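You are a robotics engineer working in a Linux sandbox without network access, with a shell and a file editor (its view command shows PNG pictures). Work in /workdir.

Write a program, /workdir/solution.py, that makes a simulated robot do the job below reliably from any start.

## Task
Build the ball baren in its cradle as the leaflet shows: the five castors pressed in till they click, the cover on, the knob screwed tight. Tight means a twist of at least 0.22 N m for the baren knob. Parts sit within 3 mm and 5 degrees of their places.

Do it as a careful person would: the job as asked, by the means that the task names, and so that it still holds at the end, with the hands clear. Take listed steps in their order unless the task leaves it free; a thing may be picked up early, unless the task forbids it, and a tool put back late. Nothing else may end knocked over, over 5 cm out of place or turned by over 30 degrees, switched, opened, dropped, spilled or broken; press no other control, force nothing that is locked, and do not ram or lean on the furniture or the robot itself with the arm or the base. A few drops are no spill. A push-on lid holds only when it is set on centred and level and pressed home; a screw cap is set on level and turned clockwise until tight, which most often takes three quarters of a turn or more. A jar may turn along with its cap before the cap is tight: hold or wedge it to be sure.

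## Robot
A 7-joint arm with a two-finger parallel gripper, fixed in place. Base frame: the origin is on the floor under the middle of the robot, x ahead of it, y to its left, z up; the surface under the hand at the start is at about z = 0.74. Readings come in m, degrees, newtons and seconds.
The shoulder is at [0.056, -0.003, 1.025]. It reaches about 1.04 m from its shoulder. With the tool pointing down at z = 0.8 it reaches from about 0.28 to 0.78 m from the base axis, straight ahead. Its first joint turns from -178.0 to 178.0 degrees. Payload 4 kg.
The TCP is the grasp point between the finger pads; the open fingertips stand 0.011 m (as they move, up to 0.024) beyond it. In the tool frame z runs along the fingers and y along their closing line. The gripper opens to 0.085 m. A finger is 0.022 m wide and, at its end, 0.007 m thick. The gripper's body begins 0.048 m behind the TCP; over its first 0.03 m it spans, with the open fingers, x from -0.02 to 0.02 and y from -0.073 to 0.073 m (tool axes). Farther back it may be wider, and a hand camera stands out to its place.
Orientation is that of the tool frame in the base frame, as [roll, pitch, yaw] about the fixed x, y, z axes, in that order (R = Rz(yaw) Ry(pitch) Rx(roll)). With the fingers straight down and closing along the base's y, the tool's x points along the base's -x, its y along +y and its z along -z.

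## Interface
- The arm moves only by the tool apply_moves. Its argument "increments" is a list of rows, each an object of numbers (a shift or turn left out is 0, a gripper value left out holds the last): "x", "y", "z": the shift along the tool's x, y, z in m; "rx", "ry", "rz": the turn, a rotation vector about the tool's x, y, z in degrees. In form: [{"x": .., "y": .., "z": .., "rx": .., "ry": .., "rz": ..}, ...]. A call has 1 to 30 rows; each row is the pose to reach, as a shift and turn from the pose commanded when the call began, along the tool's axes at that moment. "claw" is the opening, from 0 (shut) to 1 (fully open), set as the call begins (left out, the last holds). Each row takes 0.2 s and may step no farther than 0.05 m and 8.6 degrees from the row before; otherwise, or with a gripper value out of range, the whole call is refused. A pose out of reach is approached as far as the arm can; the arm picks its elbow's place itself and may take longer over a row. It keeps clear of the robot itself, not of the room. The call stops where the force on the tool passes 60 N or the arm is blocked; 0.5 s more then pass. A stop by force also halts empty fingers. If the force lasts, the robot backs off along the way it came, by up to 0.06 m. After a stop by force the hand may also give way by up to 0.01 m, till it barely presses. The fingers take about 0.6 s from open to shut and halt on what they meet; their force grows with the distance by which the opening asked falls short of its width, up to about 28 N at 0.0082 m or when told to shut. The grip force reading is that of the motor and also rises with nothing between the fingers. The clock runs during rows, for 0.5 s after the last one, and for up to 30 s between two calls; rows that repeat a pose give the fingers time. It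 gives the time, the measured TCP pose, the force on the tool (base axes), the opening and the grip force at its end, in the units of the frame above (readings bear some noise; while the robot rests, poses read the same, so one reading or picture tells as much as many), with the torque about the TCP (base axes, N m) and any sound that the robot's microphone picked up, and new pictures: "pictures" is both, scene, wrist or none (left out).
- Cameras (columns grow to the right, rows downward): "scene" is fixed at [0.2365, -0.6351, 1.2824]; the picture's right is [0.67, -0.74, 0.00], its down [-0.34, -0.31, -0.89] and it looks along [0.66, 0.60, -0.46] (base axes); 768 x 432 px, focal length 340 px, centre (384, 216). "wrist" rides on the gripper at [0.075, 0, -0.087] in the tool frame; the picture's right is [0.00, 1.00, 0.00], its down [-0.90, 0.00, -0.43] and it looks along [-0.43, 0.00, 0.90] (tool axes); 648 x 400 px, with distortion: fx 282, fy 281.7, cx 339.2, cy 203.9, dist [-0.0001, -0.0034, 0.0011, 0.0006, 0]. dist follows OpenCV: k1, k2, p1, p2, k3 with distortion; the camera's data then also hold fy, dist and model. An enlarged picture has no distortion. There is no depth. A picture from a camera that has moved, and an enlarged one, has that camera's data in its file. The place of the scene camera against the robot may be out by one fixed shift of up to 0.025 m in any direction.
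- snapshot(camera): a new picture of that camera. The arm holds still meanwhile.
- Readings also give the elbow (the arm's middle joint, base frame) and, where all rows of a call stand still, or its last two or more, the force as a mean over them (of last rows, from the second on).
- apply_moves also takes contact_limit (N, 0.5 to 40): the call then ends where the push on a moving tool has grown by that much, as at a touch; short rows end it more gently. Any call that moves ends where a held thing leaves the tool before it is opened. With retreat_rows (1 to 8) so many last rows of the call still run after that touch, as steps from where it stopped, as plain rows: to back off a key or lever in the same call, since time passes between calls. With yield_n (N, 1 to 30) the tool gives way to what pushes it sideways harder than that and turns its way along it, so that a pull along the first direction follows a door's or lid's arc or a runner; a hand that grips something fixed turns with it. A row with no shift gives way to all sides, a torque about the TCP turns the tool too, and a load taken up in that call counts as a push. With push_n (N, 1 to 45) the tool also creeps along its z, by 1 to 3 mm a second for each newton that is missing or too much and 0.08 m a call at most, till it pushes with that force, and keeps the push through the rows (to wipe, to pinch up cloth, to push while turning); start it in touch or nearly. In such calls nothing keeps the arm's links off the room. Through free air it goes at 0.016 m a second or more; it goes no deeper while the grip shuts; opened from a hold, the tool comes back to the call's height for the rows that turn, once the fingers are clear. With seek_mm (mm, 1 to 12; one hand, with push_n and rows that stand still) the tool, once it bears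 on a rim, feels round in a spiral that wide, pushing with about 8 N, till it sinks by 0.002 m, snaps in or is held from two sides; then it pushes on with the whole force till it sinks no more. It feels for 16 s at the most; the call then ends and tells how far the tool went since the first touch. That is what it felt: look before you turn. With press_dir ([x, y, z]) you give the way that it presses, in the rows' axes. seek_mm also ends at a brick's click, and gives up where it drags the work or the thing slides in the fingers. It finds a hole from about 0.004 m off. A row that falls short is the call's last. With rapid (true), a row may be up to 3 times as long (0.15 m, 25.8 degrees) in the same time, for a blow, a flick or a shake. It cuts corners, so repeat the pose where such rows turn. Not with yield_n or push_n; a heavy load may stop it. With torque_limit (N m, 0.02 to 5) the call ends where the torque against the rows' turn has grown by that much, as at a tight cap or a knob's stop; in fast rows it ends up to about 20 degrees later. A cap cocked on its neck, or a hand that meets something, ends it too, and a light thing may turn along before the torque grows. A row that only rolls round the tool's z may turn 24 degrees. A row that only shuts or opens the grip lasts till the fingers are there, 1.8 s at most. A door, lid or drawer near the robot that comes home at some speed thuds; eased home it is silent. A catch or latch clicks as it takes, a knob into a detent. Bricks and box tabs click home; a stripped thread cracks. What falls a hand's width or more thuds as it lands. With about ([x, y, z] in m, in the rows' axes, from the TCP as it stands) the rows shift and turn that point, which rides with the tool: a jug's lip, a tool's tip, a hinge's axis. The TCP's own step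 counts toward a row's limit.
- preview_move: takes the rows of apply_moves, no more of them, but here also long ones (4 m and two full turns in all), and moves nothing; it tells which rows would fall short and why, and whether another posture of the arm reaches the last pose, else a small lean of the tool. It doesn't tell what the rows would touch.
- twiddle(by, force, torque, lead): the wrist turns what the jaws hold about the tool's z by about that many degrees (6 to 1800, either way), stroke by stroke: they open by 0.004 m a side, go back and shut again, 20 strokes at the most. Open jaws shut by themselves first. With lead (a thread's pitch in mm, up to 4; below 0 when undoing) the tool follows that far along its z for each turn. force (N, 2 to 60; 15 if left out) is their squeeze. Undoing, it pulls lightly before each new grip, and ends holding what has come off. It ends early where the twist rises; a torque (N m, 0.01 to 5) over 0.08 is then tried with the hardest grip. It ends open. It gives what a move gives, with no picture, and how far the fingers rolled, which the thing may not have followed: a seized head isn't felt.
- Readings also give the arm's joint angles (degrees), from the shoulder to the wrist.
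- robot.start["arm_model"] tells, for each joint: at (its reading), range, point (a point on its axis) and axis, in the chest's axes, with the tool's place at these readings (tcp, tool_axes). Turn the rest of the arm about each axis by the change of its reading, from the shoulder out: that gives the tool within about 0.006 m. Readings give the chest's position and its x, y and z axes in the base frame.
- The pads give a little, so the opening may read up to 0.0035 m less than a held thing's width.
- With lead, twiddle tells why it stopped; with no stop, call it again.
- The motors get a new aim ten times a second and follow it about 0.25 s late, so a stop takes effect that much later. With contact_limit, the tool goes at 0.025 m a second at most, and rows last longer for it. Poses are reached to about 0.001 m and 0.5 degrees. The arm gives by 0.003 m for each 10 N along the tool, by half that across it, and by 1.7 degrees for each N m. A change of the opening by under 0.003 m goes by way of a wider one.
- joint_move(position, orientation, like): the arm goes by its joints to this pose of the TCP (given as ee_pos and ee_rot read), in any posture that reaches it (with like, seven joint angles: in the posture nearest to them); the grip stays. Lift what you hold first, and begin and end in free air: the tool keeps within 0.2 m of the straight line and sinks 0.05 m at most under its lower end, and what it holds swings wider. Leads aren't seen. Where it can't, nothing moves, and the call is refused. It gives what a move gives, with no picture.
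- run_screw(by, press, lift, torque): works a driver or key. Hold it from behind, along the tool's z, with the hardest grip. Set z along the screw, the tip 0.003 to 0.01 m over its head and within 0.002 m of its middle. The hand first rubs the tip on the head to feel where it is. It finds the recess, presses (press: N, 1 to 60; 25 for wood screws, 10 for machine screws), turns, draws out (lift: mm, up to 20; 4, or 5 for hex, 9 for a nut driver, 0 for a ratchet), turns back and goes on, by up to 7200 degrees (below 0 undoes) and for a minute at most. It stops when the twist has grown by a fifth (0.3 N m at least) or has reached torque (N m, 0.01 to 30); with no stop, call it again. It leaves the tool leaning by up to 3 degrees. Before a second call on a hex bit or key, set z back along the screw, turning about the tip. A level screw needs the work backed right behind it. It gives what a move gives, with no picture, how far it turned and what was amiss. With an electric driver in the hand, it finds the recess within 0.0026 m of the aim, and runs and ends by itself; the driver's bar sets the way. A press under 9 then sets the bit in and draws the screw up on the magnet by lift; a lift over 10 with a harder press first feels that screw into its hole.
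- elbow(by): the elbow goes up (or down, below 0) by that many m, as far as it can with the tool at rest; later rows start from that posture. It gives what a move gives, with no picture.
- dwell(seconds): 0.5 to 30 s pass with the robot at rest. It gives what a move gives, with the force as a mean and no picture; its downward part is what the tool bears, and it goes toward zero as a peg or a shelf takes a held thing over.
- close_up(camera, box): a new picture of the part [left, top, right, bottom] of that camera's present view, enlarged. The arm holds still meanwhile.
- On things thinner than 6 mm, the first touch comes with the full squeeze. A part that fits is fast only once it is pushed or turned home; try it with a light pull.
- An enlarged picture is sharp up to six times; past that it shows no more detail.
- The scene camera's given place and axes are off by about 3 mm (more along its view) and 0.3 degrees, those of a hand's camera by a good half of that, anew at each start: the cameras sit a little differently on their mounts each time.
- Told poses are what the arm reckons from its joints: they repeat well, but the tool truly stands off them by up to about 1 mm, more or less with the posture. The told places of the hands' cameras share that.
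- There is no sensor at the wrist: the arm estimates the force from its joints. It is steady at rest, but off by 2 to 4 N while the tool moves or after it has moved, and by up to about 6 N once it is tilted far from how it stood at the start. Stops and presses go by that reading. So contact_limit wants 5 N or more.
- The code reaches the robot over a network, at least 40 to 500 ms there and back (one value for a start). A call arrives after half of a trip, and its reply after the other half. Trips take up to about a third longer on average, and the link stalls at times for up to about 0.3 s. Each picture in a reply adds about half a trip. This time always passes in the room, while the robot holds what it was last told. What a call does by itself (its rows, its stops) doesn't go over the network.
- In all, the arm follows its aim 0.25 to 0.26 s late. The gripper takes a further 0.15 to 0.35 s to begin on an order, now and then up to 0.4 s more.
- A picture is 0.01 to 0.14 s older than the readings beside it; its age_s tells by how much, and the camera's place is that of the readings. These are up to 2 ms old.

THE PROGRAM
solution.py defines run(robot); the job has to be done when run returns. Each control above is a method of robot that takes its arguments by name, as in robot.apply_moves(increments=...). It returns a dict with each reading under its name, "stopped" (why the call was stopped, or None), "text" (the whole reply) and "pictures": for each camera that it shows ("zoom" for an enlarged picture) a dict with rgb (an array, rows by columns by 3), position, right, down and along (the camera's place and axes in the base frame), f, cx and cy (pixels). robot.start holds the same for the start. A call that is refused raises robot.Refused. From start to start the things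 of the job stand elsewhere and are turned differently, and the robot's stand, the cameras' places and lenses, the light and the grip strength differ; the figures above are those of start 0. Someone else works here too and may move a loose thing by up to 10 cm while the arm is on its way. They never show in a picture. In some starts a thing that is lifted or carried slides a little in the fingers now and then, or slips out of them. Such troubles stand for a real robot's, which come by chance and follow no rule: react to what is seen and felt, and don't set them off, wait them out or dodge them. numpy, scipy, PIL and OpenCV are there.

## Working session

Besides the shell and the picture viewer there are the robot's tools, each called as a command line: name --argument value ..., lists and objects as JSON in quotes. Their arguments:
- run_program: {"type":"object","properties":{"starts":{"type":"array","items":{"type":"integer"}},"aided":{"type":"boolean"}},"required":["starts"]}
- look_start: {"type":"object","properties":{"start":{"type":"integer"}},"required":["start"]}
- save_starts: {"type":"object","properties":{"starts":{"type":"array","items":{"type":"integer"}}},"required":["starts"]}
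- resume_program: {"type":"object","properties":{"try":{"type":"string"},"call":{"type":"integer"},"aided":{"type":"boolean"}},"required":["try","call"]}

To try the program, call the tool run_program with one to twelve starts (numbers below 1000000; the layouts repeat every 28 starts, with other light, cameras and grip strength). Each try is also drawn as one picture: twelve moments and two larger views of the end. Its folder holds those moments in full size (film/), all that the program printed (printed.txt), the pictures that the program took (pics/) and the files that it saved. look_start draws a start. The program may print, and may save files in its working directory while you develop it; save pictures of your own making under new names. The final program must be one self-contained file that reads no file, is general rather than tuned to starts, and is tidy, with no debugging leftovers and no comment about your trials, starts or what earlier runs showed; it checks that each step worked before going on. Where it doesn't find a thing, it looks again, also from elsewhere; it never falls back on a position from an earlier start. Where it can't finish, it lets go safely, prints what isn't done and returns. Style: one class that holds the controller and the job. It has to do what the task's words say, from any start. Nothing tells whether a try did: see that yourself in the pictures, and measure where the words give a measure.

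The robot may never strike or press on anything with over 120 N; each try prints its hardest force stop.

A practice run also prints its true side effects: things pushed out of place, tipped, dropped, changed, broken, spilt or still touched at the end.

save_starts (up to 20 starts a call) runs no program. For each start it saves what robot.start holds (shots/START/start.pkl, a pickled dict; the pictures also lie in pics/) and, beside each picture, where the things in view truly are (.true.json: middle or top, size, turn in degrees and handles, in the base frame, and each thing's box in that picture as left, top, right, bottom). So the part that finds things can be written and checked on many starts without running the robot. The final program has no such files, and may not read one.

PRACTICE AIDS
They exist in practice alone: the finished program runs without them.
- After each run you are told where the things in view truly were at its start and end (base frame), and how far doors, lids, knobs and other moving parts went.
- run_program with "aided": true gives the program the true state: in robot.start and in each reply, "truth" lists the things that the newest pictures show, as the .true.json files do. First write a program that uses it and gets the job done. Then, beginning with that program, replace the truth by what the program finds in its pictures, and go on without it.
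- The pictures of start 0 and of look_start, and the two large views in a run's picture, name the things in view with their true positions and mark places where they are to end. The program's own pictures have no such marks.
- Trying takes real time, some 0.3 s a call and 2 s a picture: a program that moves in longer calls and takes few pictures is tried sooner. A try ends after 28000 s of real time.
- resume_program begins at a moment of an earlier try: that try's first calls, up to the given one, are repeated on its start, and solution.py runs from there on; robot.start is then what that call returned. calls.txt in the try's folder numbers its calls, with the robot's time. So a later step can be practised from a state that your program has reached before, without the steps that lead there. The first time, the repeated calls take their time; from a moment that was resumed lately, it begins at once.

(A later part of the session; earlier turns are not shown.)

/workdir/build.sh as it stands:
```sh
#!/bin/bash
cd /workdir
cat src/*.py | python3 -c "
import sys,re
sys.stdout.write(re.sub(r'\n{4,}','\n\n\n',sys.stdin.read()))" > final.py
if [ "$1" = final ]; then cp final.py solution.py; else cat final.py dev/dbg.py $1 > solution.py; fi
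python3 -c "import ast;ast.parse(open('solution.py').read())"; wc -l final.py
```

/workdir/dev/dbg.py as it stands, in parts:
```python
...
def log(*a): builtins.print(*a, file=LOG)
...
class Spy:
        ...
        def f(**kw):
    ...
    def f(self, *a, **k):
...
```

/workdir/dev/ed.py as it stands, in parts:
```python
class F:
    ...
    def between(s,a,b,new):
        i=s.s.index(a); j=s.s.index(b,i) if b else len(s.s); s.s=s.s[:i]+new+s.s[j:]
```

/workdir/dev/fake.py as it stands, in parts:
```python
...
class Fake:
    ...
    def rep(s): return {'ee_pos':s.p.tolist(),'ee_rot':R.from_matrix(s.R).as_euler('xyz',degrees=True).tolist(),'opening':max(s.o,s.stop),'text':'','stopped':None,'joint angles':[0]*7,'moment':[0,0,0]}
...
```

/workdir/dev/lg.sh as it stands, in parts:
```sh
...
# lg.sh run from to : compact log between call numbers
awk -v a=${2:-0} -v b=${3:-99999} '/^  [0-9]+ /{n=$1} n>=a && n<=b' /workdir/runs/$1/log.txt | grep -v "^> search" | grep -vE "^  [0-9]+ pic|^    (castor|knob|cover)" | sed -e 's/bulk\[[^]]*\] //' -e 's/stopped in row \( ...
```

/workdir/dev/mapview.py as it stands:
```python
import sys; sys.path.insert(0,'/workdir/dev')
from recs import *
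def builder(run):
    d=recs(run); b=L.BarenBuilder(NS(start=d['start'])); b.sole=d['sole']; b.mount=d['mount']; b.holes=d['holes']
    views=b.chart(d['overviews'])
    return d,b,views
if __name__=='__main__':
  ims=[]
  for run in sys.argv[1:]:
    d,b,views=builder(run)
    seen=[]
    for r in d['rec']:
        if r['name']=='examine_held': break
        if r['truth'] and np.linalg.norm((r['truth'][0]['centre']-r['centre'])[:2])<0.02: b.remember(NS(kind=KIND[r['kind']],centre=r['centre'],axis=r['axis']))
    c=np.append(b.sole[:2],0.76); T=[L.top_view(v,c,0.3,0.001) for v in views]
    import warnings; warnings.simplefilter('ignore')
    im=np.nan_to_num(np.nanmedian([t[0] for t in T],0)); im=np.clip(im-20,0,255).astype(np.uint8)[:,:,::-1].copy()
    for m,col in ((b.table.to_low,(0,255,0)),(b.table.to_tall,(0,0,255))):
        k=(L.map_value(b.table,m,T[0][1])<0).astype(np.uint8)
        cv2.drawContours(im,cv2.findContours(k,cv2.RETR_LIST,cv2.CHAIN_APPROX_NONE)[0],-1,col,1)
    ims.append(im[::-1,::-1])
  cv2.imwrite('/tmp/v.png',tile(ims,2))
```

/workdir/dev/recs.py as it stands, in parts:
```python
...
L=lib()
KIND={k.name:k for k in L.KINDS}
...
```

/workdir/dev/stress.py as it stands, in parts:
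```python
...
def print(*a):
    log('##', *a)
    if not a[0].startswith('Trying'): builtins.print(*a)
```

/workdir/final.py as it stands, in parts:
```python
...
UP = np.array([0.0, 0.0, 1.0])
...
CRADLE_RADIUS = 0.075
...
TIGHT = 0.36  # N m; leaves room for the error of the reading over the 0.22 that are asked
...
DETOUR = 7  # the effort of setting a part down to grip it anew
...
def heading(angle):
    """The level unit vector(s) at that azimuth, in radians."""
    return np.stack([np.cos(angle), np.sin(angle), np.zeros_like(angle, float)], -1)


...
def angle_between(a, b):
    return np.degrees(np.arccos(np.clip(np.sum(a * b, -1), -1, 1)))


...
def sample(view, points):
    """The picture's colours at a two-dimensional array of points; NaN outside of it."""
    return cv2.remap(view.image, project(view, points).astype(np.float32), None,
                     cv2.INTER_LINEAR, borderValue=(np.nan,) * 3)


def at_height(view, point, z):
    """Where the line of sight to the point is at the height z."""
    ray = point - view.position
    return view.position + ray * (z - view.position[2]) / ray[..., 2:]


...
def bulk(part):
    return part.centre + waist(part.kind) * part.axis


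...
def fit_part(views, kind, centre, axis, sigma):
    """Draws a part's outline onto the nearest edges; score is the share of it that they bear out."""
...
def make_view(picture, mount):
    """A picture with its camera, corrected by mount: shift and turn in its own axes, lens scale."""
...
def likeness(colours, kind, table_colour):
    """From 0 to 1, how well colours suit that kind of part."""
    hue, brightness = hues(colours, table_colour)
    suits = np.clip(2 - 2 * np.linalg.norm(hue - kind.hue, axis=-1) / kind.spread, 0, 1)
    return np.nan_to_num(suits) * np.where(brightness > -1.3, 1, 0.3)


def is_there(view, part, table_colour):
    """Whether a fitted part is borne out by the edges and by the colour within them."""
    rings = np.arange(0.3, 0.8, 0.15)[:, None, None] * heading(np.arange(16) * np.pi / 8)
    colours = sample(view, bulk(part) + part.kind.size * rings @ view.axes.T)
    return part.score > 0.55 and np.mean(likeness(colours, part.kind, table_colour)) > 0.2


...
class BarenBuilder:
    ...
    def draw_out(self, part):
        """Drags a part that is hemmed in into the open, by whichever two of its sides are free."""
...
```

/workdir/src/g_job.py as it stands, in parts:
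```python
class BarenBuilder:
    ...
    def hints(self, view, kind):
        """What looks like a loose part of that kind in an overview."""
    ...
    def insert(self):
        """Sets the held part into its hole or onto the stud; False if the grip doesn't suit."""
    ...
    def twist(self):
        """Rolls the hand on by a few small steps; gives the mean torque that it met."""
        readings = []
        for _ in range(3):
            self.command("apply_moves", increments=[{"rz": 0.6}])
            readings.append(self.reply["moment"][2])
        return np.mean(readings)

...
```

```bash
cd /workdir && cat > /tmp/e.py <<'EOF'
import sys; sys.path.insert(0,'dev')
from ed import F
with F('a_head') as f:
    f.rep("""TIGHT = 0.36  # N m; leaves room for the error of the reading over the 0.22 that are asked
""", """TIGHT = 0.29  # N m; leaves room for the error of the reading over the 0.22 that are asked
FIRM = 0.38  # N m; the knob is tightened this far if the fingers don't slide on it before
""")
    f.rep("""#   seat     the height""", """#   sure     the share of its outline that edges have to bear out to leave no doubt
#   seat     the height""")
    f.rep("hue=(-0.12, 0.21), spread=0.2, seat=0.0055, entry=0.016, caught=0.0085, slant=50,", "hue=(-0.12, 0.21), spread=0.2, sure=0.65, seat=0.0055, entry=0.016, caught=0.0085, slant=50,")
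    f.rep("spread=0.4, seat=0.025,", "spread=0.4, sure=0.85, seat=0.025,")
    f.rep("spread=0.4, seat=0.05,", "spread=0.4, sure=0.8, seat=0.05,")
with F('d_parts') as f:
    f.rep("""    return part.score > 0.55 and np.mean(likeness(colours, part.kind, table_colour)) > 0.2
""", """    like = np.mean(likeness(colours, part.kind, table_colour))
    # Steel may mirror the table, so clear edges make up for a colour that is off.
    return part.score > (0.55 if like > 0.5 else part.kind.sure + 0.07 - like / 4)
""")
with F('g_job') as f:
    f.rep("if part.score > 0.65:", "if part.score > kind.sure:")
    f.between("        for z in self.sole[2] + np.array([-0.008, 0.015]):", "    def hints(", """        for z, radius in ((-0.008, CRADLE_RADIUS), (0.015, CRADLE_RADIUS), (0.035, 0.012)):
            offset = at_height(view, spot, self.sole[2] + z + 0.015) - self.sole
            if np.linalg.norm(offset[:2]) < radius + 0.003:
                yield self.sole[2] + z

""")
    f.rep("""                detour = DETOUR + max(abs(slant) - kind.topples - 40, 0) / 4
""", """                # A part that is held askew takes more than one detour to come upright.
                detour = (DETOUR + np.clip((abs(slant) - 45) / 5, 0, 3)
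                          + max(abs(slant) - kind.topples - 40, 0) / 4)
""")
    f.rep("""        tight = any(self.twist() - slack > TIGHT for _ in range(15))
""", """        twists = [0.0]
        while max(twists) < FIRM and len(twists) < 20:
            twists.append(self.twist() - slack)
""")
    f.rep("        if not tight:\n", "        if max(twists) < TIGHT:\n")
    f.rep("""        middle, ways = bulk(part), []
""", """        middle, ways = bulk(part), []
        if np.linalg.norm((middle - self.sole)[:2]) < 0.013:
            raise RuntimeError(f"the {part.kind.name} hangs on the stud")
""")
    f.rep("if np.linalg.norm((part.centre - seat)[:2]) < 0.005 and angle_between(part.axis, UP) < 12:", "if np.linalg.norm((part.centre - seat)[:2]) < 0.007 and angle_between(part.axis, UP) < 12:")
EOF
python3 /tmp/e.py; grep -n -A12 "def floors" src/g_job.py; cat dev/ed.py; ./build.sh dev/stress.py; python3 dev/fake.py
cat > /tmp/c2.py <<'EOF'
import sys; sys.path.insert(0,'/workdir/dev')
from mapview import *
from collections import defaultdict
D=defaultdict(list)
for run in sys.argv[1:]:
    d,b,v=builder(run)
    for r in d['rec']:
        if r['name']!='examine' or not r['truth']: continue
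        k=KIND[r['kind']]; p=NS(kind=k,centre=r['centre'],axis=r['axis'])
        view=L.make_view(r['pic'],r['mount']); f=L.fit_part([view],k,p.centre,p.axis,L.FREE)
        off=np.linalg.norm((L.bulk(f)-r['truth'][0]['centre'])[:2])
        rings = np.arange(0.3, 0.8, 0.15)[:, None, None] * L.heading(np.arange(16) * np.pi / 8)
        col=L.sample(view, L.bulk(f) + k.size * rings @ view.axes.T)
        like=np.mean(L.likeness(col,k,b.table_colour)); ok=L.is_there(view,f,b.table_colour)
        good=off<0.004 and abs(L.angle_between(f.axis,L.UP)-r['truth'][0]['tilt'])<8
        if good: D[k.name].append((f.score,like))
        if good and not ok or (off>0.02 and ok): print(run,r['call'],k.name,'off %.3f'%off,'tilt',r['truth'][0]['tilt'],'s%.2f like %.2f'%(f.score,like),ok)
for k,v in D.items(): print(k,len(v),np.percentile(v,[0,2,10,50],axis=0).round(2).T)
EOF
python3 /tmp/c2.py 019_start{56,57,58,60,61,62,63,64,65,69} $(ls runs | grep ^017)
```

```text
255:    def floors(self, view, spot):
256-        """The heights on which a part on the sight line to spot might rest."""
257-        yield TABLE_Z
258-        if map_value(self.table, self.table.to_low, at_height(view, spot, TABLE_Z + 0.035)) < 0.003:
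259-            yield TABLE_Z + 0.02
260-        for z, radius in ((-0.008, CRADLE_RADIUS), (0.015, CRADLE_RADIUS), (0.035, 0.012)):
261-            offset = at_height(view, spot, self.sole[2] + z + 0.015) - self.sole
262-            if np.linalg.norm(offset[:2]) < radius + 0.003:
263-                yield self.sole[2] + z
264-
265-    def hints(self, view, kind):
266-        """What looks like a loose part of that kind in an overview."""
267-        known = [bulk(part) for part in self.loose + self.fitted if part.kind is kind]
class F:
    def __init__(s,p): s.p='/workdir/src/'+p+'.py'; s.s=open(s.p).read()
    def __enter__(s): return s
    def __exit__(s,t,*a):
        if t is None: open(s.p,'w').write(s.s)
    def rep(s,a,b):
        assert a in s.s,a
        s.s=s.s.replace(a,b)
    def between(s,a,b,new):
        i=s.s.index(a); j=s.s.index(b,i) if b else len(s.s); s.s=s.s[:i]+new+s.s[j:]
1234 final.py
castor 0 [ 0.384 -0.27   0.76 ] 0 0 0.7
castor 70 [ 0.384 -0.27   0.752] 74 4 3.4
castor 106 [ 0.384 -0.27   0.752] 74 32 3.6
castor 150 [ 0.384 -0.27   0.752] 115 35 1.3
castor 180 [ 0.384 -0.27   0.744] 180 0 0.7
knob 20 [ 0.384 -0.27   0.756] 0 20 0.3
knob 60 [ 0.384 -0.27   0.761] 90 31 2.3
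knob 90 [ 0.384 -0.27   0.761] 90 0 2.6
knob 150 [ 0.384 -0.27   0.755] 180 30 0.3
knob 180 [ 0.384 -0.27   0.755] 180 0 0.2
cover 25 [ 0.384 -0.27   0.753] 0 25 0.1
[-0.05130127 -0.005       0.03507006] 0.07103085517883301
019_start56 144 castor off 0.003 tilt 90 s0.43 like 0.69 False
019_start56 392 cover off 0.036 tilt 30 s0.60 like 0.68 True
019_start65 281 castor off 0.003 tilt 74 s0.29 like 0.42 False
019_start69 253 castor off 0.001 tilt 74 s0.50 like 0.63 False
knob 76 [[0.81 0.9  0.91 0.96]
 [0.54 0.69 0.75 0.86]]
cover 58 [[0.94 0.94 0.96 0.97]
 [0.76 0.77 0.88 0.98]]
castor 356 [[0.29 0.63 0.78 0.88]
 [0.1  0.11 0.45 0.91]]
```

```bash
cd /workdir && cat > /tmp/e.py <<'EOF'
import sys; sys.path.insert(0,'dev')
from ed import F
with F('d_parts') as f:
    f.rep("return part.score > (0.55 if like > 0.5 else part.kind.sure + 0.07 - like / 4)", "return part.score + min(like, 0.5) / 3 > part.kind.sure + 0.07")
EOF
python3 /tmp/e.py; ./build.sh dev/stress.py; python3 /tmp/c2.py 019_start{56,62,63,69}
```

```text
1234 final.py
019_start56 144 castor off 0.003 tilt 90 s0.43 like 0.69 False
019_start69 253 castor off 0.001 tilt 74 s0.50 like 0.63 False
knob 11 [[0.93 0.94 0.94 0.97]
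 [0.71 0.74 0.84 0.87]]
cover 14 [[0.94 0.94 0.94 0.96]
 [0.76 0.77 0.85 0.94]]
castor 114 [[0.43 0.61 0.77 0.84]
 [0.1  0.1  0.12 0.78]]
```

run_program --starts '[56,61,62,69,70,71,72,73,74,75]' --aided true

```text
start 56: the program ran to its end; ended at 850 s after 508 calls; force stops 0; side effects: none; picture: runs/020_start56/film.png
truly, at the start (base frame, m): baren cover middle [0.617, -0.32, 0.751], turned 99.0 degrees; ball castor middle [0.689, 0.045, 0.754], turned -115.0 degrees; ball castor middle [0.637, 0.197, 0.754], turned 177.0 degrees; ball castor middle [0.408, -0.079, 0.754], turned 120.0 degrees; ball castor middle [0.709, -0.101, 0.754], turned -26.0 degrees; ball castor middle [0.457, -0.096, 0.754], turned -134.0 degrees; baren knob middle [0.515, -0.207, 0.756], turned 154.0 degrees; baren sole middle [0.6, -0.1, 0.784], turned -90.0 degrees
truly, at the end (base frame, m): baren cover middle [0.617, -0.32, 0.751], turned 99.0 degrees; ball castor middle [0.606, -0.136, 0.764], turned 164.0 degrees; ball castor middle [0.606, -0.064, 0.764], turned 51.0 degrees; ball castor middle [0.611, -0.112, 0.778], turned 121.0 degrees; ball castor middle [0.558, -0.083, 0.775], turned -37.0 degrees; ball castor middle [0.633, -0.1, 0.764], turned -128.0 degrees; baren knob middle [0.515, -0.207, 0.756], turned 154.0 degrees; baren sole middle [0.6, -0.1, 0.784], turned -90.0 degrees; baren leaflet middle [0.905, 0.016, 0.873], turned -105.0 degrees
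Not done, still to be fitted: 2 castor(s), 1 cover(s), 1 knob(s).

start 61: the program ran to its end; ended at 732 s after 389 calls; force stops 0; side effects: none; picture: runs/020_start61/film.png
truly, at the start (base frame, m): baren cover middle [0.671, 0.247, 0.751], turned 139.0 degrees; ball castor middle [0.267, 0.537, 0.754], turned 24.0 degrees; ball castor middle [0.638, 0.483, 0.754], turned 113.0 degrees; ball castor middle [0.538, 0.472, 0.754], turned -133.0 degrees; ball castor middle [0.436, 0.552, 0.754], turned 148.0 degrees; ball castor middle [0.636, 0.421, 0.754], turned 131.0 degrees; baren knob middle [0.444, 0.261, 0.756], turned 160.0 degrees; baren sole middle [0.566, 0.353, 0.784], turned -45.0 degrees; orange t-shirt middle [0.764, -0.093, 0.772], its own corners (two of the hem, then the upper outer ends) [[0.802, -0.085, 0.741], [0.789, -0.072, 0.743], [0.689, -0.04, 0.741], [0.853, -0.091, 0.746]], the middle of its top edge [0.709, -0.195, 0.744], 21% lying open; folded teal t-shirt middle [0.919, 0.106, 0.771], turned -44.0 degrees
truly, at the end (base frame, m): baren cover middle [0.563, 0.35, 0.788], turned 134.0 degrees; baren knob middle [0.562, 0.35, 0.816], turned -95.0 degrees; baren sole middle [0.566, 0.353, 0.784], turned -46.0 degrees; baren leaflet middle [0.717, 0.599, 0.873], turned -47.0 degrees
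The baren is built and its knob is tight.

start 62: the program ran to its end; ended at 1441 s after 888 calls; force stops 0; side effects: none; picture: runs/020_start62/film.png
truly, at the start (base frame, m): baren cover middle [0.633, 0.26, 0.751], turned 170.0 degrees; ball castor middle [0.247, 0.48, 0.754], turned 119.0 degrees; ball castor middle [0.511, 0.508, 0.754], turned -5.0 degrees; ball castor middle [0.562, 0.544, 0.754], turned 178.0 degrees; ball castor middle [0.194, 0.452, 0.754], turned -162.0 degrees; ball castor middle [0.487, 0.605, 0.754], turned -81.0 degrees; baren knob middle [0.563, 0.035, 0.756], turned -60.0 degrees; diamond pattern ring middle [0.209, 0.64, 0.748], turned -31.0 degrees; striped ring middle [0.148, 0.7, 0.748], turned -51.0 degrees; ribbed ring middle [0.265, 0.696, 0.748], turned -57.0 degrees; end disc middle [0.205, 0.757, 0.745], turned -45.0 degrees; roller arbor middle [0.113, 0.82, 0.847], turned -45.0 degrees; roller handle middle [0.283, 0.771, 0.77], turned 135.0 degrees
truly, at the end (base frame, m): baren cover middle [0.773, 0.299, 0.751], turned -178.0 degrees; ball castor middle [0.554, 0.412, 0.764], turned 86.0 degrees; ball castor middle [0.561, 0.368, 0.764], turned 70.0 degrees; ball castor middle [0.51, 0.419, 0.764], turned 138.0 degrees; ball castor middle [0.489, 0.38, 0.764], turned -141.0 degrees; ball castor middle [0.521, 0.348, 0.764], turned -23.0 degrees; baren knob middle [0.563, 0.035, 0.756], turned -60.0 degrees; baren sole middle [0.53, 0.389, 0.784], turned -45.0 degrees
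Not done, still to be fitted: 1 cover(s), 1 knob(s).

start 69: the program ran to its end; ended at 1002 s after 562 calls; force stops 0; side effects: none; picture: runs/020_start69/film.png
truly, at the start (base frame, m): baren cover middle [0.675, 0.313, 0.751], turned 73.0 degrees; ball castor middle [0.457, 0.625, 0.754], turned -171.0 degrees; ball castor middle [0.412, 0.307, 0.754], turned -27.0 degrees; ball castor middle [0.339, 0.46, 0.754], turned -34.0 degrees; ball castor middle [0.2, 0.468, 0.754], turned -162.0 degrees; baren knob middle [0.604, 0.198, 0.756], turned -74.0 degrees; diamond pattern ring middle [0.209, 0.64, 0.748], turned -31.0 degrees; striped ring middle [0.148, 0.7, 0.748], turned -51.0 degrees; ribbed ring middle [0.265, 0.696, 0.748], turned -57.0 degrees; end disc middle [0.205, 0.757, 0.745], turned -45.0 degrees; baren sole middle [0.53, 0.389, 0.784], turned -45.0 degrees; roller handle middle [0.283, 0.771, 0.77], turned 135.0 degrees; roller arbor middle [0.113, 0.82, 0.847], turned -45.0 degrees
truly, at the end (base frame, m): baren cover middle [0.526, 0.386, 0.788], turned 169.0 degrees; baren knob middle [0.527, 0.385, 0.816], turned -93.0 degrees; baren sole middle [0.53, 0.389, 0.784], turned -46.0 degrees; baren leaflet middle [0.719, 0.577, 0.873], turned -43.0 degrees
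The baren is built and its knob is tight.

start 70: the program ran to its end; ended at 949 s after 415 calls; force stops 0; side effects: none; picture: runs/020_start70/film.png
truly, at the start (base frame, m): baren cover middle [0.576, -0.377, 0.751], turned -5.0 degrees; ball castor middle [0.441, -0.148, 0.754], turned 57.0 degrees; ball castor middle [0.371, -0.089, 0.754], turned -139.0 degrees; ball castor middle [0.588, 0.146, 0.752], turned -4.0 degrees; ball castor middle [0.635, 0.189, 0.754], turned -137.0 degrees; ball castor middle [0.447, 0.103, 0.754], turned -85.0 degrees; baren knob middle [0.381, -0.368, 0.756], turned -73.0 degrees; orange t-shirt middle [0.425, -0.606, 0.772], its own corners (two of the hem, then the upper outer ends) [[0.457, -0.627, 0.741], [0.457, -0.608, 0.743], [0.409, -0.515, 0.741], [0.489, -0.667, 0.746]], the middle of its top edge [0.314, -0.64, 0.744], 21% lying open
truly, at the end (base frame, m): baren cover middle [0.595, -0.151, 0.788], turned -1.0 degrees; baren knob middle [0.595, -0.15, 0.816], turned -67.0 degrees; baren sole middle [0.6, -0.15, 0.784], turned -91.0 degrees; baren leaflet middle [0.881, -0.144, 0.873], turned -72.0 degrees
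The baren is built and its knob is tight.

start 71: the program ran to its end; ended at 820 s after 435 calls; force stops 0; side effects: none; picture: runs/020_start71/film.png
truly, at the start (base frame, m): baren cover middle [0.708, 0.099, 0.751], turned -143.0 degrees; ball castor middle [0.382, 0.374, 0.754], turned 98.0 degrees; ball castor middle [0.662, 0.466, 0.754], turned -56.0 degrees; ball castor middle [0.466, 0.212, 0.754], turned 40.0 degrees; ball castor middle [0.413, 0.337, 0.754], turned -9.0 degrees; ball castor middle [0.497, 0.549, 0.754], turned 18.0 degrees; baren knob middle [0.563, 0.125, 0.756], turned 12.0 degrees; baren sole middle [0.601, 0.318, 0.784], turned -45.0 degrees; diamond pattern ring middle [0.279, 0.569, 0.748], turned -31.0 degrees
truly, at the end (base frame, m): baren cover middle [0.597, 0.314, 0.788], turned 142.0 degrees; baren knob middle [0.598, 0.315, 0.816], turned 5.0 degrees; baren sole middle [0.601, 0.318, 0.784], turned -46.0 degrees
The baren is built and its knob is tight.

start 72: the program ran to its end; ended at 919 s after 471 calls; force stops 0; side effects: none; picture: runs/020_start72/film.png
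truly, at the start (base frame, m): baren cover middle [0.599, 0.371, 0.751], turned -134.0 degrees; ball castor middle [0.475, 0.723, 0.754], turned -104.0 degrees; ball castor middle [0.426, 0.567, 0.754], turned 74.0 degrees; ball castor middle [0.331, 0.469, 0.754], turned -40.0 degrees; ball castor middle [0.409, 0.411, 0.754], turned -118.0 degrees; ball castor middle [0.257, 0.73, 0.754], turned 3.0 degrees; baren knob middle [0.541, 0.183, 0.756], turned -72.0 degrees; diamond pattern ring middle [0.173, 0.746, 0.748], turned -31.0 degrees; baren sole middle [0.495, 0.495, 0.784], turned -45.0 degrees; striped ring middle [0.113, 0.806, 0.748], turned -51.0 degrees
truly, at the end (base frame, m): baren cover middle [0.492, 0.491, 0.788], turned -97.0 degrees; baren knob middle [0.491, 0.491, 0.816], turned -68.0 degrees; baren sole middle [0.495, 0.495, 0.784], turned -46.0 degrees
The baren is built and its knob is tight.

start 73: the program ran to its end; ended at 1122 s after 655 calls; force stops 0; side effects: none; picture: runs/020_start73/film.png
truly, at the start (base frame, m): baren cover middle [0.574, 0.259, 0.751], turned -49.0 degrees; ball castor middle [0.573, 0.493, 0.754], turned 77.0 degrees; ball castor middle [0.289, 0.299, 0.754], turned 143.0 degrees; ball castor middle [0.351, 0.69, 0.754], turned 169.0 degrees; ball castor middle [0.406, 0.462, 0.751], turned -68.0 degrees; ball castor middle [0.239, 0.515, 0.754], turned -20.0 degrees; baren knob middle [0.402, 0.314, 0.756], turned -30.0 degrees; orange t-shirt middle [0.694, -0.022, 0.772], its own corners (two of the hem, then the upper outer ends) [[0.732, -0.015, 0.741], [0.718, -0.001, 0.743], [0.619, 0.031, 0.741], [0.783, -0.02, 0.746]], the middle of its top edge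 [0.639, -0.125, 0.744], 21% lying open
truly, at the end (base frame, m): baren cover middle [0.492, 0.42, 0.788], turned -17.0 degrees; baren knob middle [0.491, 0.421, 0.816], turned 35.0 degrees; baren sole middle [0.495, 0.424, 0.784], turned -46.0 degrees
The baren is built and its knob is tight.

start 74: the program ran to its end; ended at 1150 s after 543 calls; force stops 0; side effects: none; picture: runs/020_start74/film.png
truly, at the start (base frame, m): baren cover middle [0.445, 0.239, 0.751], turned 103.0 degrees; ball castor middle [0.481, 0.57, 0.754], turned -47.0 degrees; ball castor middle [0.277, 0.388, 0.754], turned -171.0 degrees; ball castor middle [0.284, 0.317, 0.754], turned -176.0 degrees; ball castor middle [0.194, 0.345, 0.754], turned 133.0 degrees; ball castor middle [0.357, 0.357, 0.754], turned -48.0 degrees; baren knob middle [0.646, 0.204, 0.756], turned -158.0 degrees; baren sole middle [0.53, 0.389, 0.784], turned -45.0 degrees; diamond pattern ring middle [0.209, 0.64, 0.748], turned -31.0 degrees
truly, at the end (base frame, m): baren cover middle [0.527, 0.386, 0.788], turned 46.0 degrees; baren knob middle [0.527, 0.385, 0.816], turned -152.0 degrees; baren sole middle [0.53, 0.389, 0.784], turned -46.0 degrees
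The baren is built and its knob is tight.

start 75: the program ran to its end; ended at 1206 s after 531 calls; force stops 0; side effects: none; picture: runs/020_start75/film.png
truly, at the start (base frame, m): baren cover middle [0.627, -0.374, 0.751], turned -53.0 degrees; ball castor middle [0.344, -0.049, 0.754], turned 44.0 degrees; ball castor middle [0.696, -0.142, 0.754], turned -50.0 degrees; ball castor middle [0.637, -0.003, 0.754], turned 134.0 degrees; ball castor middle [0.359, -0.149, 0.754], turned 162.0 degrees; ball castor middle [0.554, -0.109, 0.754], turned -152.0 degrees; baren knob middle [0.431, -0.456, 0.756], turned -178.0 degrees; baren sole middle [0.55, -0.2, 0.784], turned -90.0 degrees; baren leaflet middle [0.86, -0.143, 0.873], turned -91.0 degrees
truly, at the end (base frame, m): baren cover middle [0.545, -0.199, 0.788], turned -101.0 degrees; baren knob middle [0.545, -0.2, 0.816], turned 44.0 degrees; baren sole middle [0.55, -0.2, 0.784], turned -91.0 degrees; baren leaflet middle [0.86, -0.143, 0.873], turned -91.0 degrees
The baren is built and its knob is tight.
```

```bash
cd /workdir && cat > dev/sum.sh <<'EOF'
#!/bin/bash
for r in "$@"; do echo -n "$r: "; grep -E "^##|^> (draw)" /workdir/runs/$r/log.txt | sed -e 's/## Trying again: the //' -e 's/## DROP \([a-z]*\).*/DROP-\1/' -e 's/^> draw_out.*/DRAW/' -e 's/ needs another grip./-regrip/' -e 's/ lies otherwise than was thought./-otherwise/' -e "s/ isn't where it was./-gone/" -e 's/ slipped out of the fingers./-SLIP/' -e "s/fingers didn't get the \([a-z]*\) squarely./\1-missed/" -e 's/## The baren is built.*/OK/' | grep -v "again: drop" | uniq -c | sed -e 's/^ *1 //' -e 's/^ *//' | tr '\n' ';' | cut -c1-${W:-700}; echo; done
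EOF
chmod +x dev/sum.sh; dev/sum.sh $(ls runs | grep ^020)
```

```text
020_start56: 2 DROP-castor;fingers met something on their way to the castor.;DRAW;castor had to be drawn into the open.;fingers met something on their way to the castor.;DRAW;fingers didn't get round the castor.;fingers met something on their way to the castor.;DRAW;castor had to be drawn into the open.;fingers met something on their way to the castor.;DRAW;fingers didn't get round the castor.;fingers met something on their way to the castor.;DRAW;fingers didn't get round the castor.;fingers met something on their way to the castor.;DRAW;fingers didn't get round the castor.;fingers met something on their way to the castor.;DRAW;fingers didn't get round the castor.;fingers met something on their way to th

020_start61: 2 DROP-castor;DROP-cover;DROP-knob;knob-regrip;OK;

020_start62: DROP-castor;castor-SLIP;castor-gone;3 castor-regrip;castor-otherwise;castor-SLIP;castor-regrip;castor-otherwise;DROP-castor;cover-SLIP;DROP-cover;4 cover-missed;cover-otherwise;2 cover-missed;cover-otherwise;2 cover-missed;cover-otherwise;2 cover-missed;cover-otherwise;4 cover-missed;3 cover-otherwise;cover-missed;## Not done, still to be fitted: 1 cover(s), 1 knob(s).;

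020_start69: castor-missed;castor-SLIP;castor-regrip;castor-otherwise;castor-regrip;castor-otherwise;castor-regrip;DROP-cover;DROP-knob;knob-regrip;2 knob-otherwise;knob-regrip;7 arm fell short of its aim.;OK;

020_start70: 2 DROP-castor;castor-gone;3 castor-regrip;DROP-cover;OK;

020_start71: 2 DROP-castor;castor-missed;castor-regrip;castor-otherwise;castor-regrip;DROP-cover;hand was stopped on its way.;OK;

020_start72: DROP-castor;arm fell short of its aim.;DROP-castor;castor-gone;castor-regrip;castor-SLIP;castor-regrip;DRAW;castor had to be drawn into the open.;DRAW;castor had to be drawn into the open.;castor-regrip;DROP-cover;OK;

020_start73: arm fell short of its aim.;DROP-castor;castor-regrip;DRAW;castor had to be drawn into the open.;castor-regrip;castor-otherwise;DROP-cover;DROP-knob;knob-regrip;knob-otherwise;knob-regrip;17 arm fell short of its aim.;OK;

020_start74: 2 DROP-castor;castor-missed;castor-regrip;castor-otherwise;castor-SLIP;castor-regrip;castor-SLIP;DRAW;castor had to be drawn into the open.;castor-regrip;castor-otherwise;DRAW;castor had to be drawn into the open.;DROP-cover;DROP-knob;OK;

020_start75: 2 DROP-castor;castor-gone;castor-regrip;castor-otherwise;2 castor-regrip;castor-otherwise;DRAW;castor had to be drawn into the open.;DROP-cover;cover-SLIP;DROP-knob;2 knob-regrip;OK;
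```

```bash
cd /workdir && for s in 69 73; do echo == $s; grep -n -m2 -B7 "fell short" <(awk '/DROP knob/{p=1} p' runs/020_start$s/log.txt) | grep -v pic | sed -e 's/ e\[[^]]*\]\[[^]]*\]//' -e 's/apply_m incre=//' | cut -c1-290; done; echo == 71; grep -B6 -A2 "stopped on its way" runs/020_start71/log.txt | sed -e 's/ e\[[^]]*\]\[[^]]*\]//' -e 's/apply_m incre=//' | cut -c1-290; echo == 62; awk '/DROP cover/{p=1} p' runs/020_start62/log.txt | grep -E "^##|truth|->" | head -8 | cut -c1-150; echo == 56; awk '/met something/{p=1} p' runs/020_start56/log.txt | grep -v pic | sed -e 's/ e\[[^]]*\]\[[^]]*\]//' -e 's/apply_m incre=//' -e 's/bulk\[[^]]*\] //'| head -42 | cut -c1-150
```

```text
== 69
106-  445 2 t728.5 p[0.5277 0.3837 0.8715] F[-0 1 -1] Mz-0.11 o0.0521 j[66 63 70 66 -57 86 -173] 
107-> search knob call 445
108-> screw_tight  call 445
109-  446 elbow by=0.2 t729.6 p[0.5278 0.3839 0.8718] F[-0 1 -0] Mz0.09 o0.0521 j[65 60 65 65 -52 83 -175] out of reach, approached as far as the arm can: row 1
110-  447 PREVIEW would fall short: row 3, 4, 5, 6, 7, 8, 9, 10, 11, 12, 13, 14, 15, 16, 17, 18, 19, 20, 21, 22 (row 3: joint 7 at its end (1 is at the shoulder); short by 0.002 m and 4.0 degrees; another posture of th
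111-> unwind call 447
112-  448 11 t732.3 p[0.5265 0.3823 1.0290] F[1 0 -0] Mz0.12 o0.0521 j[62 65 105 47 -80 118 -175] out of reach, approached as far as the arm can: row 9 (row 9: joint 6, 7 at its end (1 is 
113:## Trying again: the arm fell short of its aim.
--
118-  452 PREVIEW would fall short: row 2, 3, 4, 5, 6, 7, 8, 9, 10, 11, 12, 13, 14, 15, 16, 17, 18, 19, 20, 21, 22, 23, 24, 25, 26 (row 2: joint 6, 7 at its end (1 is at the shoulder); short by 0.001 m and 6.0 degrees;
119-  453 PREVIEW would fall short: row 2, 3, 4, 5, 6, 7, 8, 9, 10, 11, 12, 13, 14, 15, 16, 17, 18, 19, 20, 21, 22, 23, 24, 25, 26 (row 2: joint 6, 7 at its end (1 is at the shoulder); short by 0.002 m and 6.0 degrees;
120-  454 PREVIEW would fall short: row 2, 3, 4, 5, 6, 7, 8, 9, 10, 11, 12, 13, 14, 15, 16, 17, 18, 19, 20, 21, 22, 23, 24, 25, 26 (row 2: joint 6, 7 at its end (1 is at the shoulder); short by 0.003 m and 6.0 degrees;
121-  455 PREVIEW would fall short: row 2, 3, 4, 5, 6, 7, 8, 9, 10, 11, 12, 13, 14, 15, 16, 17, 18, 19, 20, 21, 22, 23, 24, 25, 26 (row 2: joint 6, 7 at its end (1 is at the shoulder); short by 0.004 m and 6.0 degrees;
122-  456 PREVIEW would fall short: row 2, 3, 4, 5, 6, 7, 8, 9, 10, 11, 12, 13, 14, 15, 16, 17, 18, 19, 20, 21, 22, 23, 24, 25, 26, 27 (row 2: joint 6, 7 at its end (1 is at the shoulder); short by 0.004 m and 4.0 degr
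123-> unwind call 456
124-  457 4 t736.5 p[0.5264 0.3818 1.0362] F[0 -0 0] Mz-0.13 o0.0852 j[62 64 105 46 -80 118 -176] out of reach, approached as far as the arm can: row 1 (row 1: joint 6, 7 at its end (1 is 
125:## Trying again: the arm fell short of its aim.
== 73
97-  458 2 t797.2 p[0.4902 0.4215 0.8633] F[0 1 -1] Mz-0.07 o0.0515 j[74 78 100 67 -83 104 -175] out of reach, approached as far as the arm can: row 2 (row 2: joint 7 at its end (1 is at 
98-> search knob call 458
99-> screw_tight  call 458
100-  459 elbow by=0.2 t798.3 p[0.4903 0.4212 0.8630] F[0 1 -1] Mz-0.07 o0.0515 j[74 78 100 67 -83 104 -175] out of reach, approached as far as the arm can: row 1
101-  460 PREVIEW would fall short: row 2, 3, 4, 5, 6, 7, 8, 9, 10, 11, 12, 13, 14, 15, 16, 17, 18, 19, 20 (row 2: joint 7 at its end (1 is at the shoulder); short by 0.001 m and 7.0 degrees; another posture of the arm
102-> unwind call 460
103-  461 12 t799.8 p[0.4886 0.4220 0.8817] F[-0 0 -0] Mz-0.04 o0.0515 j[74 78 103 66 -84 107 -175] out of reach, approached as far as the arm can: row 2 (row 2: joint 7 at its end (1 is at 
104:## Trying again: the arm fell short of its aim.
--
109-  465 PREVIEW would fall short: row 2, 3, 4, 5, 6, 7, 8, 9, 10, 11, 12, 13, 14, 15, 16, 17, 18, 19, 20, 21, 22, 23, 24, 25 (row 2: joint 7 at its end (1 is at the shoulder); short by 0.009 m and 7.0 degrees; anothe
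110-  466 PREVIEW would fall short: row 2, 3, 4, 5, 6, 7, 8, 9, 10, 11, 12, 13, 14, 15, 16, 17, 18, 19, 20, 21, 22, 23, 24, 25 (row 2: joint 7 at its end (1 is at the shoulder); short by 0.008 m and 7.0 degrees; anothe
111-  467 PREVIEW would fall short: row 2, 3, 4, 5, 6, 7, 8, 9, 10, 11, 12, 13, 14, 15, 16, 17, 18, 19, 20, 21, 22, 23, 24, 25 (row 2: joint 7 at its end (1 is at the shoulder); short by 0.008 m and 7.0 degrees; anothe
112-  468 PREVIEW would fall short: row 2, 3, 4, 5, 6, 7, 8, 9, 10, 11, 12, 13, 14, 15, 16, 17, 18, 19, 20, 21, 22, 23, 24, 25 (row 2: joint 7 at its end (1 is at the shoulder); short by 0.01 m and 7.0 degrees; another
113-  469 PREVIEW would fall short: row 2, 3, 4, 5, 6, 7, 8, 9, 10, 11, 12, 13, 14, 15, 16, 17, 18, 19, 20, 21, 22, 23, 24, 25, 26 (row 2: joint 7 at its end (1 is at the shoulder); short by 0.013 m and 7.0 degrees; an
114-> unwind call 469
115-  470 11 t805.0 p[0.4879 0.4216 0.8926] F[1 -1 -1] Mz-0.11 o0.085 j[73 78 106 65 -85 110 -175] out of reach, approached as far as the arm can: row 1 (row 1: joint 7 at its end (1 is at 
116:## Trying again: the arm fell short of its aim.
== 71
  351 1 claw=0.47 t539.8 p[0.6000 0.3145 0.8093] F[2 1 1] Mz0.16 o0.0403 j[36 61 19 50 -19 77 -10] 
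  352 2 t540.7 p[0.5996 0.3143 0.8357] F[2 -0 -3] Mz-0.01 o0.0403 j[36 60 19 49 -19 80 -10] 
> search cover call 352
> press     call 352
  353 1 claw=0.0 t542.3 p[0.6001 0.3145 0.8372] F[3 -0 1] Mz0.1 o0.0 j[36 60 19 49 -19 80 -11] 
  355 6 t543.4 p[0.5994 0.3150 0.8458] F[1 0 -1] Mz-0.02 o0.0 j[36 59 19 49 -18 81 -11] stopped in row 2: the held thing left the tool; the commanded pose is now the measured one
## Trying again: the hand was stopped on its way.
  356 3 t544.5 p[0.5982 0.3143 0.8834] F[2 1 -2] Mz0.14 o0.0 j[35 57 19 46 -18 86 -12] 
> search cover call 356
== 62
## DROP cover [0.0610 -0.0034 0.0956]
## Trying again: drop.
   truth [0.769, 0.291, 0.751] 180 tool [0.0639 0.0607 0.2040]
   truth [0.769, 0.291, 0.751] 180 tool [0.0221 -0.0002 0.2545]
   -> cover c[0.7682 0.2911 0.7688] bulk[0.7683 0.2911 0.7658] a[-0.01 -0.02 1.00] s0.83
   truth [0.769, 0.291, 0.751] 180 tool [0.0366 -0.0004 0.1567]
   -> cover c[0.7686 0.2905 0.7695] bulk[0.7685 0.2906 0.7665] a[0.01 -0.05 1.00] s0.85
## Trying again: the fingers didn't get the cover squarely.
== 56
## Trying again: the fingers met something on their way to the castor.
  210 3 t345.1 p[0.6096 -0.0955 0.8474] F[0 -0 4] Mz-0.29 o0.0316 j[9 43 6 91 35 47 -18] 
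> search castor call 210
  211 1 claw=1.0 t348.0 p[0.6099 -0.0960 0.8469] F[1 1 3] Mz-0.3 o0.0852 j[9 43 6 91 35 47 -18] 
  213 8 t350.6 p[0.5464 -0.0928 0.9408] F[-1 1 -1] Mz-0.03 o0.0852 j[-16 24 -7 97 4 48 -4] 
> examine castor c[0.6125 -0.1058 0.7837] a[0.39 0.52 0.76] s0.86 call 213
  216 4 t354.9 p[0.5124 -0.0880 0.9603] F[0 2 -0] Mz-0.22 o0.0852 j[-17 14 -7 112 4 35 -4] 
   truth [0.61, -0.11, 0.778] 41 tool [0.0323 0.0017 0.2054]
   -> castor c[0.6125 -0.1061 0.7838] a[0.39 0.52 0.76] s0.85
> draw_out castor c[0.6125 -0.1061 0.7838] a[0.39 0.52 0.76] s0.85 call 217
  219 7 t358.0 p[0.6024 -0.1027 0.8647] F[0 2 1] Mz-0.24 o0.0852 j[16 34 24 109 16 16 -53] 
  220 1 claw=0.45 t359.5 p[0.6021 -0.1027 0.8650] F[-0 2 1] Mz-0.22 o0.0391 j[16 34 24 109 16 16 -53] 
  221 2 t360.6 p[0.6017 -0.1037 0.8351] F[-1 1 -0] Mz-0.1 o0.0391 j[17 38 26 110 16 11 -54] 
  222 14 conta=8 t364.2 p[0.6019 -0.1040 0.7967] F[-3 1 3] Mz-0.04 o0.0391 j[17 43 26 112 15 5 -56] 
  223 1 claw=0.0 t365.5 p[0.6031 -0.1041 0.7996] F[-2 -0 8] Mz-0.09 o0.0248 j[17 43 27 112 15 5 -56] 
  224 13 conta=6 t366.9 p[0.6039 -0.1043 0.7999] F[-3 -1 2] Mz-0.07 o0.0248 j[17 43 26 111 15 6 -55] stopped in row 3: the force on the tool changed b
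  225 1 claw=0.45 t368.1 p[0.6038 -0.1043 0.7986] F[-2 -2 1] Mz-0.09 o0.0384 j[17 43 26 111 15 6 -55] 
## Trying again: the castor had to be drawn into the open.
  226 3 t369.4 p[0.6048 -0.1044 0.8398] F[-1 1 0] Mz-0.23 o0.0384 j[16 38 25 110 15 12 -54] 
> search castor call 226
  227 1 claw=1.0 t371.2 p[0.6045 -0.1044 0.8393] F[-1 0 0] Mz-0.17 o0.0852 j[17 38 25 110 15 12 -54] 
  229 10 t374.2 p[0.5410 -0.0924 1.0504] F[1 4 0] Mz-0.14 o0.0852 j[-10 18 1 85 -0 67 1] 
  232 4 t376.4 p[0.5849 -0.0987 1.0490] F[1 2 -2] Mz-0.23 o0.0852 j[-10 28 1 70 -1 78 1] 
  235 6 t379.9 p[0.5484 -0.0956 0.9398] F[-2 2 -1] Mz-0.19 o0.0852 j[-10 25 1 96 -0 49 0] 
> examine castor c[0.6151 -0.1078 0.8017] a[0.00 0.00 1.00] s0.49 call 235
  238 4 t386.8 p[0.5145 -0.0892 0.9606] F[-0 0 -1] Mz-0.1 o0.0852 j[-11 14 0 112 -1 34 2] 
   truth [0.611, -0.111, 0.778] 39 tool [0.0301 0.0039 0.2054]
   -> castor c[0.6127 -0.1070 0.7840] a[0.35 0.52 0.78] s0.85
    knob c[0.5143 -0.2073 0.7570] a[-0.00 0.00 1.00] s0.97
    cover c[0.6157 -0.3205 0.7540] a[0.00 -0.00 1.00] s0.94
    castor c[0.5638 -0.0774 0.7736] a[0.74 0.68 -0.03] s0.83
    castor c[0.6127 -0.1070 0.7840] a[0.35 0.52 0.78] s0.85
  240 1 claw=1.0 t389.2 p[0.5146 -0.0892 0.9607] F[0 0 -0] Mz-0.09 o0.0852 j[-11 14 0 112 -1 35 2] 
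  242 8 t391.8 p[0.6125 -0.0967 0.8715] F[-1 2 1] Mz-0.09 o0.0852 j[11 44 9 83 28 57 -8] 
> examine castor c[0.6127 -0.1070 0.7840] a[0.35 0.52 0.78] s0.85 call 242
  245 8 t396.2 p[0.5284 -0.0913 0.8919] F[-2 -0 0] Mz-0.11 o0.0852 j[-14 22 -4 115 4 23 -4] 
   truth [0.611, -0.111, 0.778] 39 tool [0.0410 0.0033 0.1360]
   -> castor c[0.6129 -0.1069 0.7836] a[0.35 0.52 0.78] s0.89
  247 1 claw=0.38 t398.3 p[0.5280 -0.0910 0.8915] F[-2 -0 1] Mz-0.16 o0.0319 j[-14 22 -4 115 4 23 -4] 
  248 6 t400.4 p[0.6123 -0.0968 0.8409] F[0 1 0] Mz-0.1 o0.0319 j[12 47 10 84 27 54 -9] 
  249 14 conta=8 t403.9 p[0.6126 -0.0958 0.8055] F[-1 2 7] Mz-0.19 o0.0324 j[12 50 11 85 28 50 -11] 
## Trying again: the fingers met something on their way to the castor.
```

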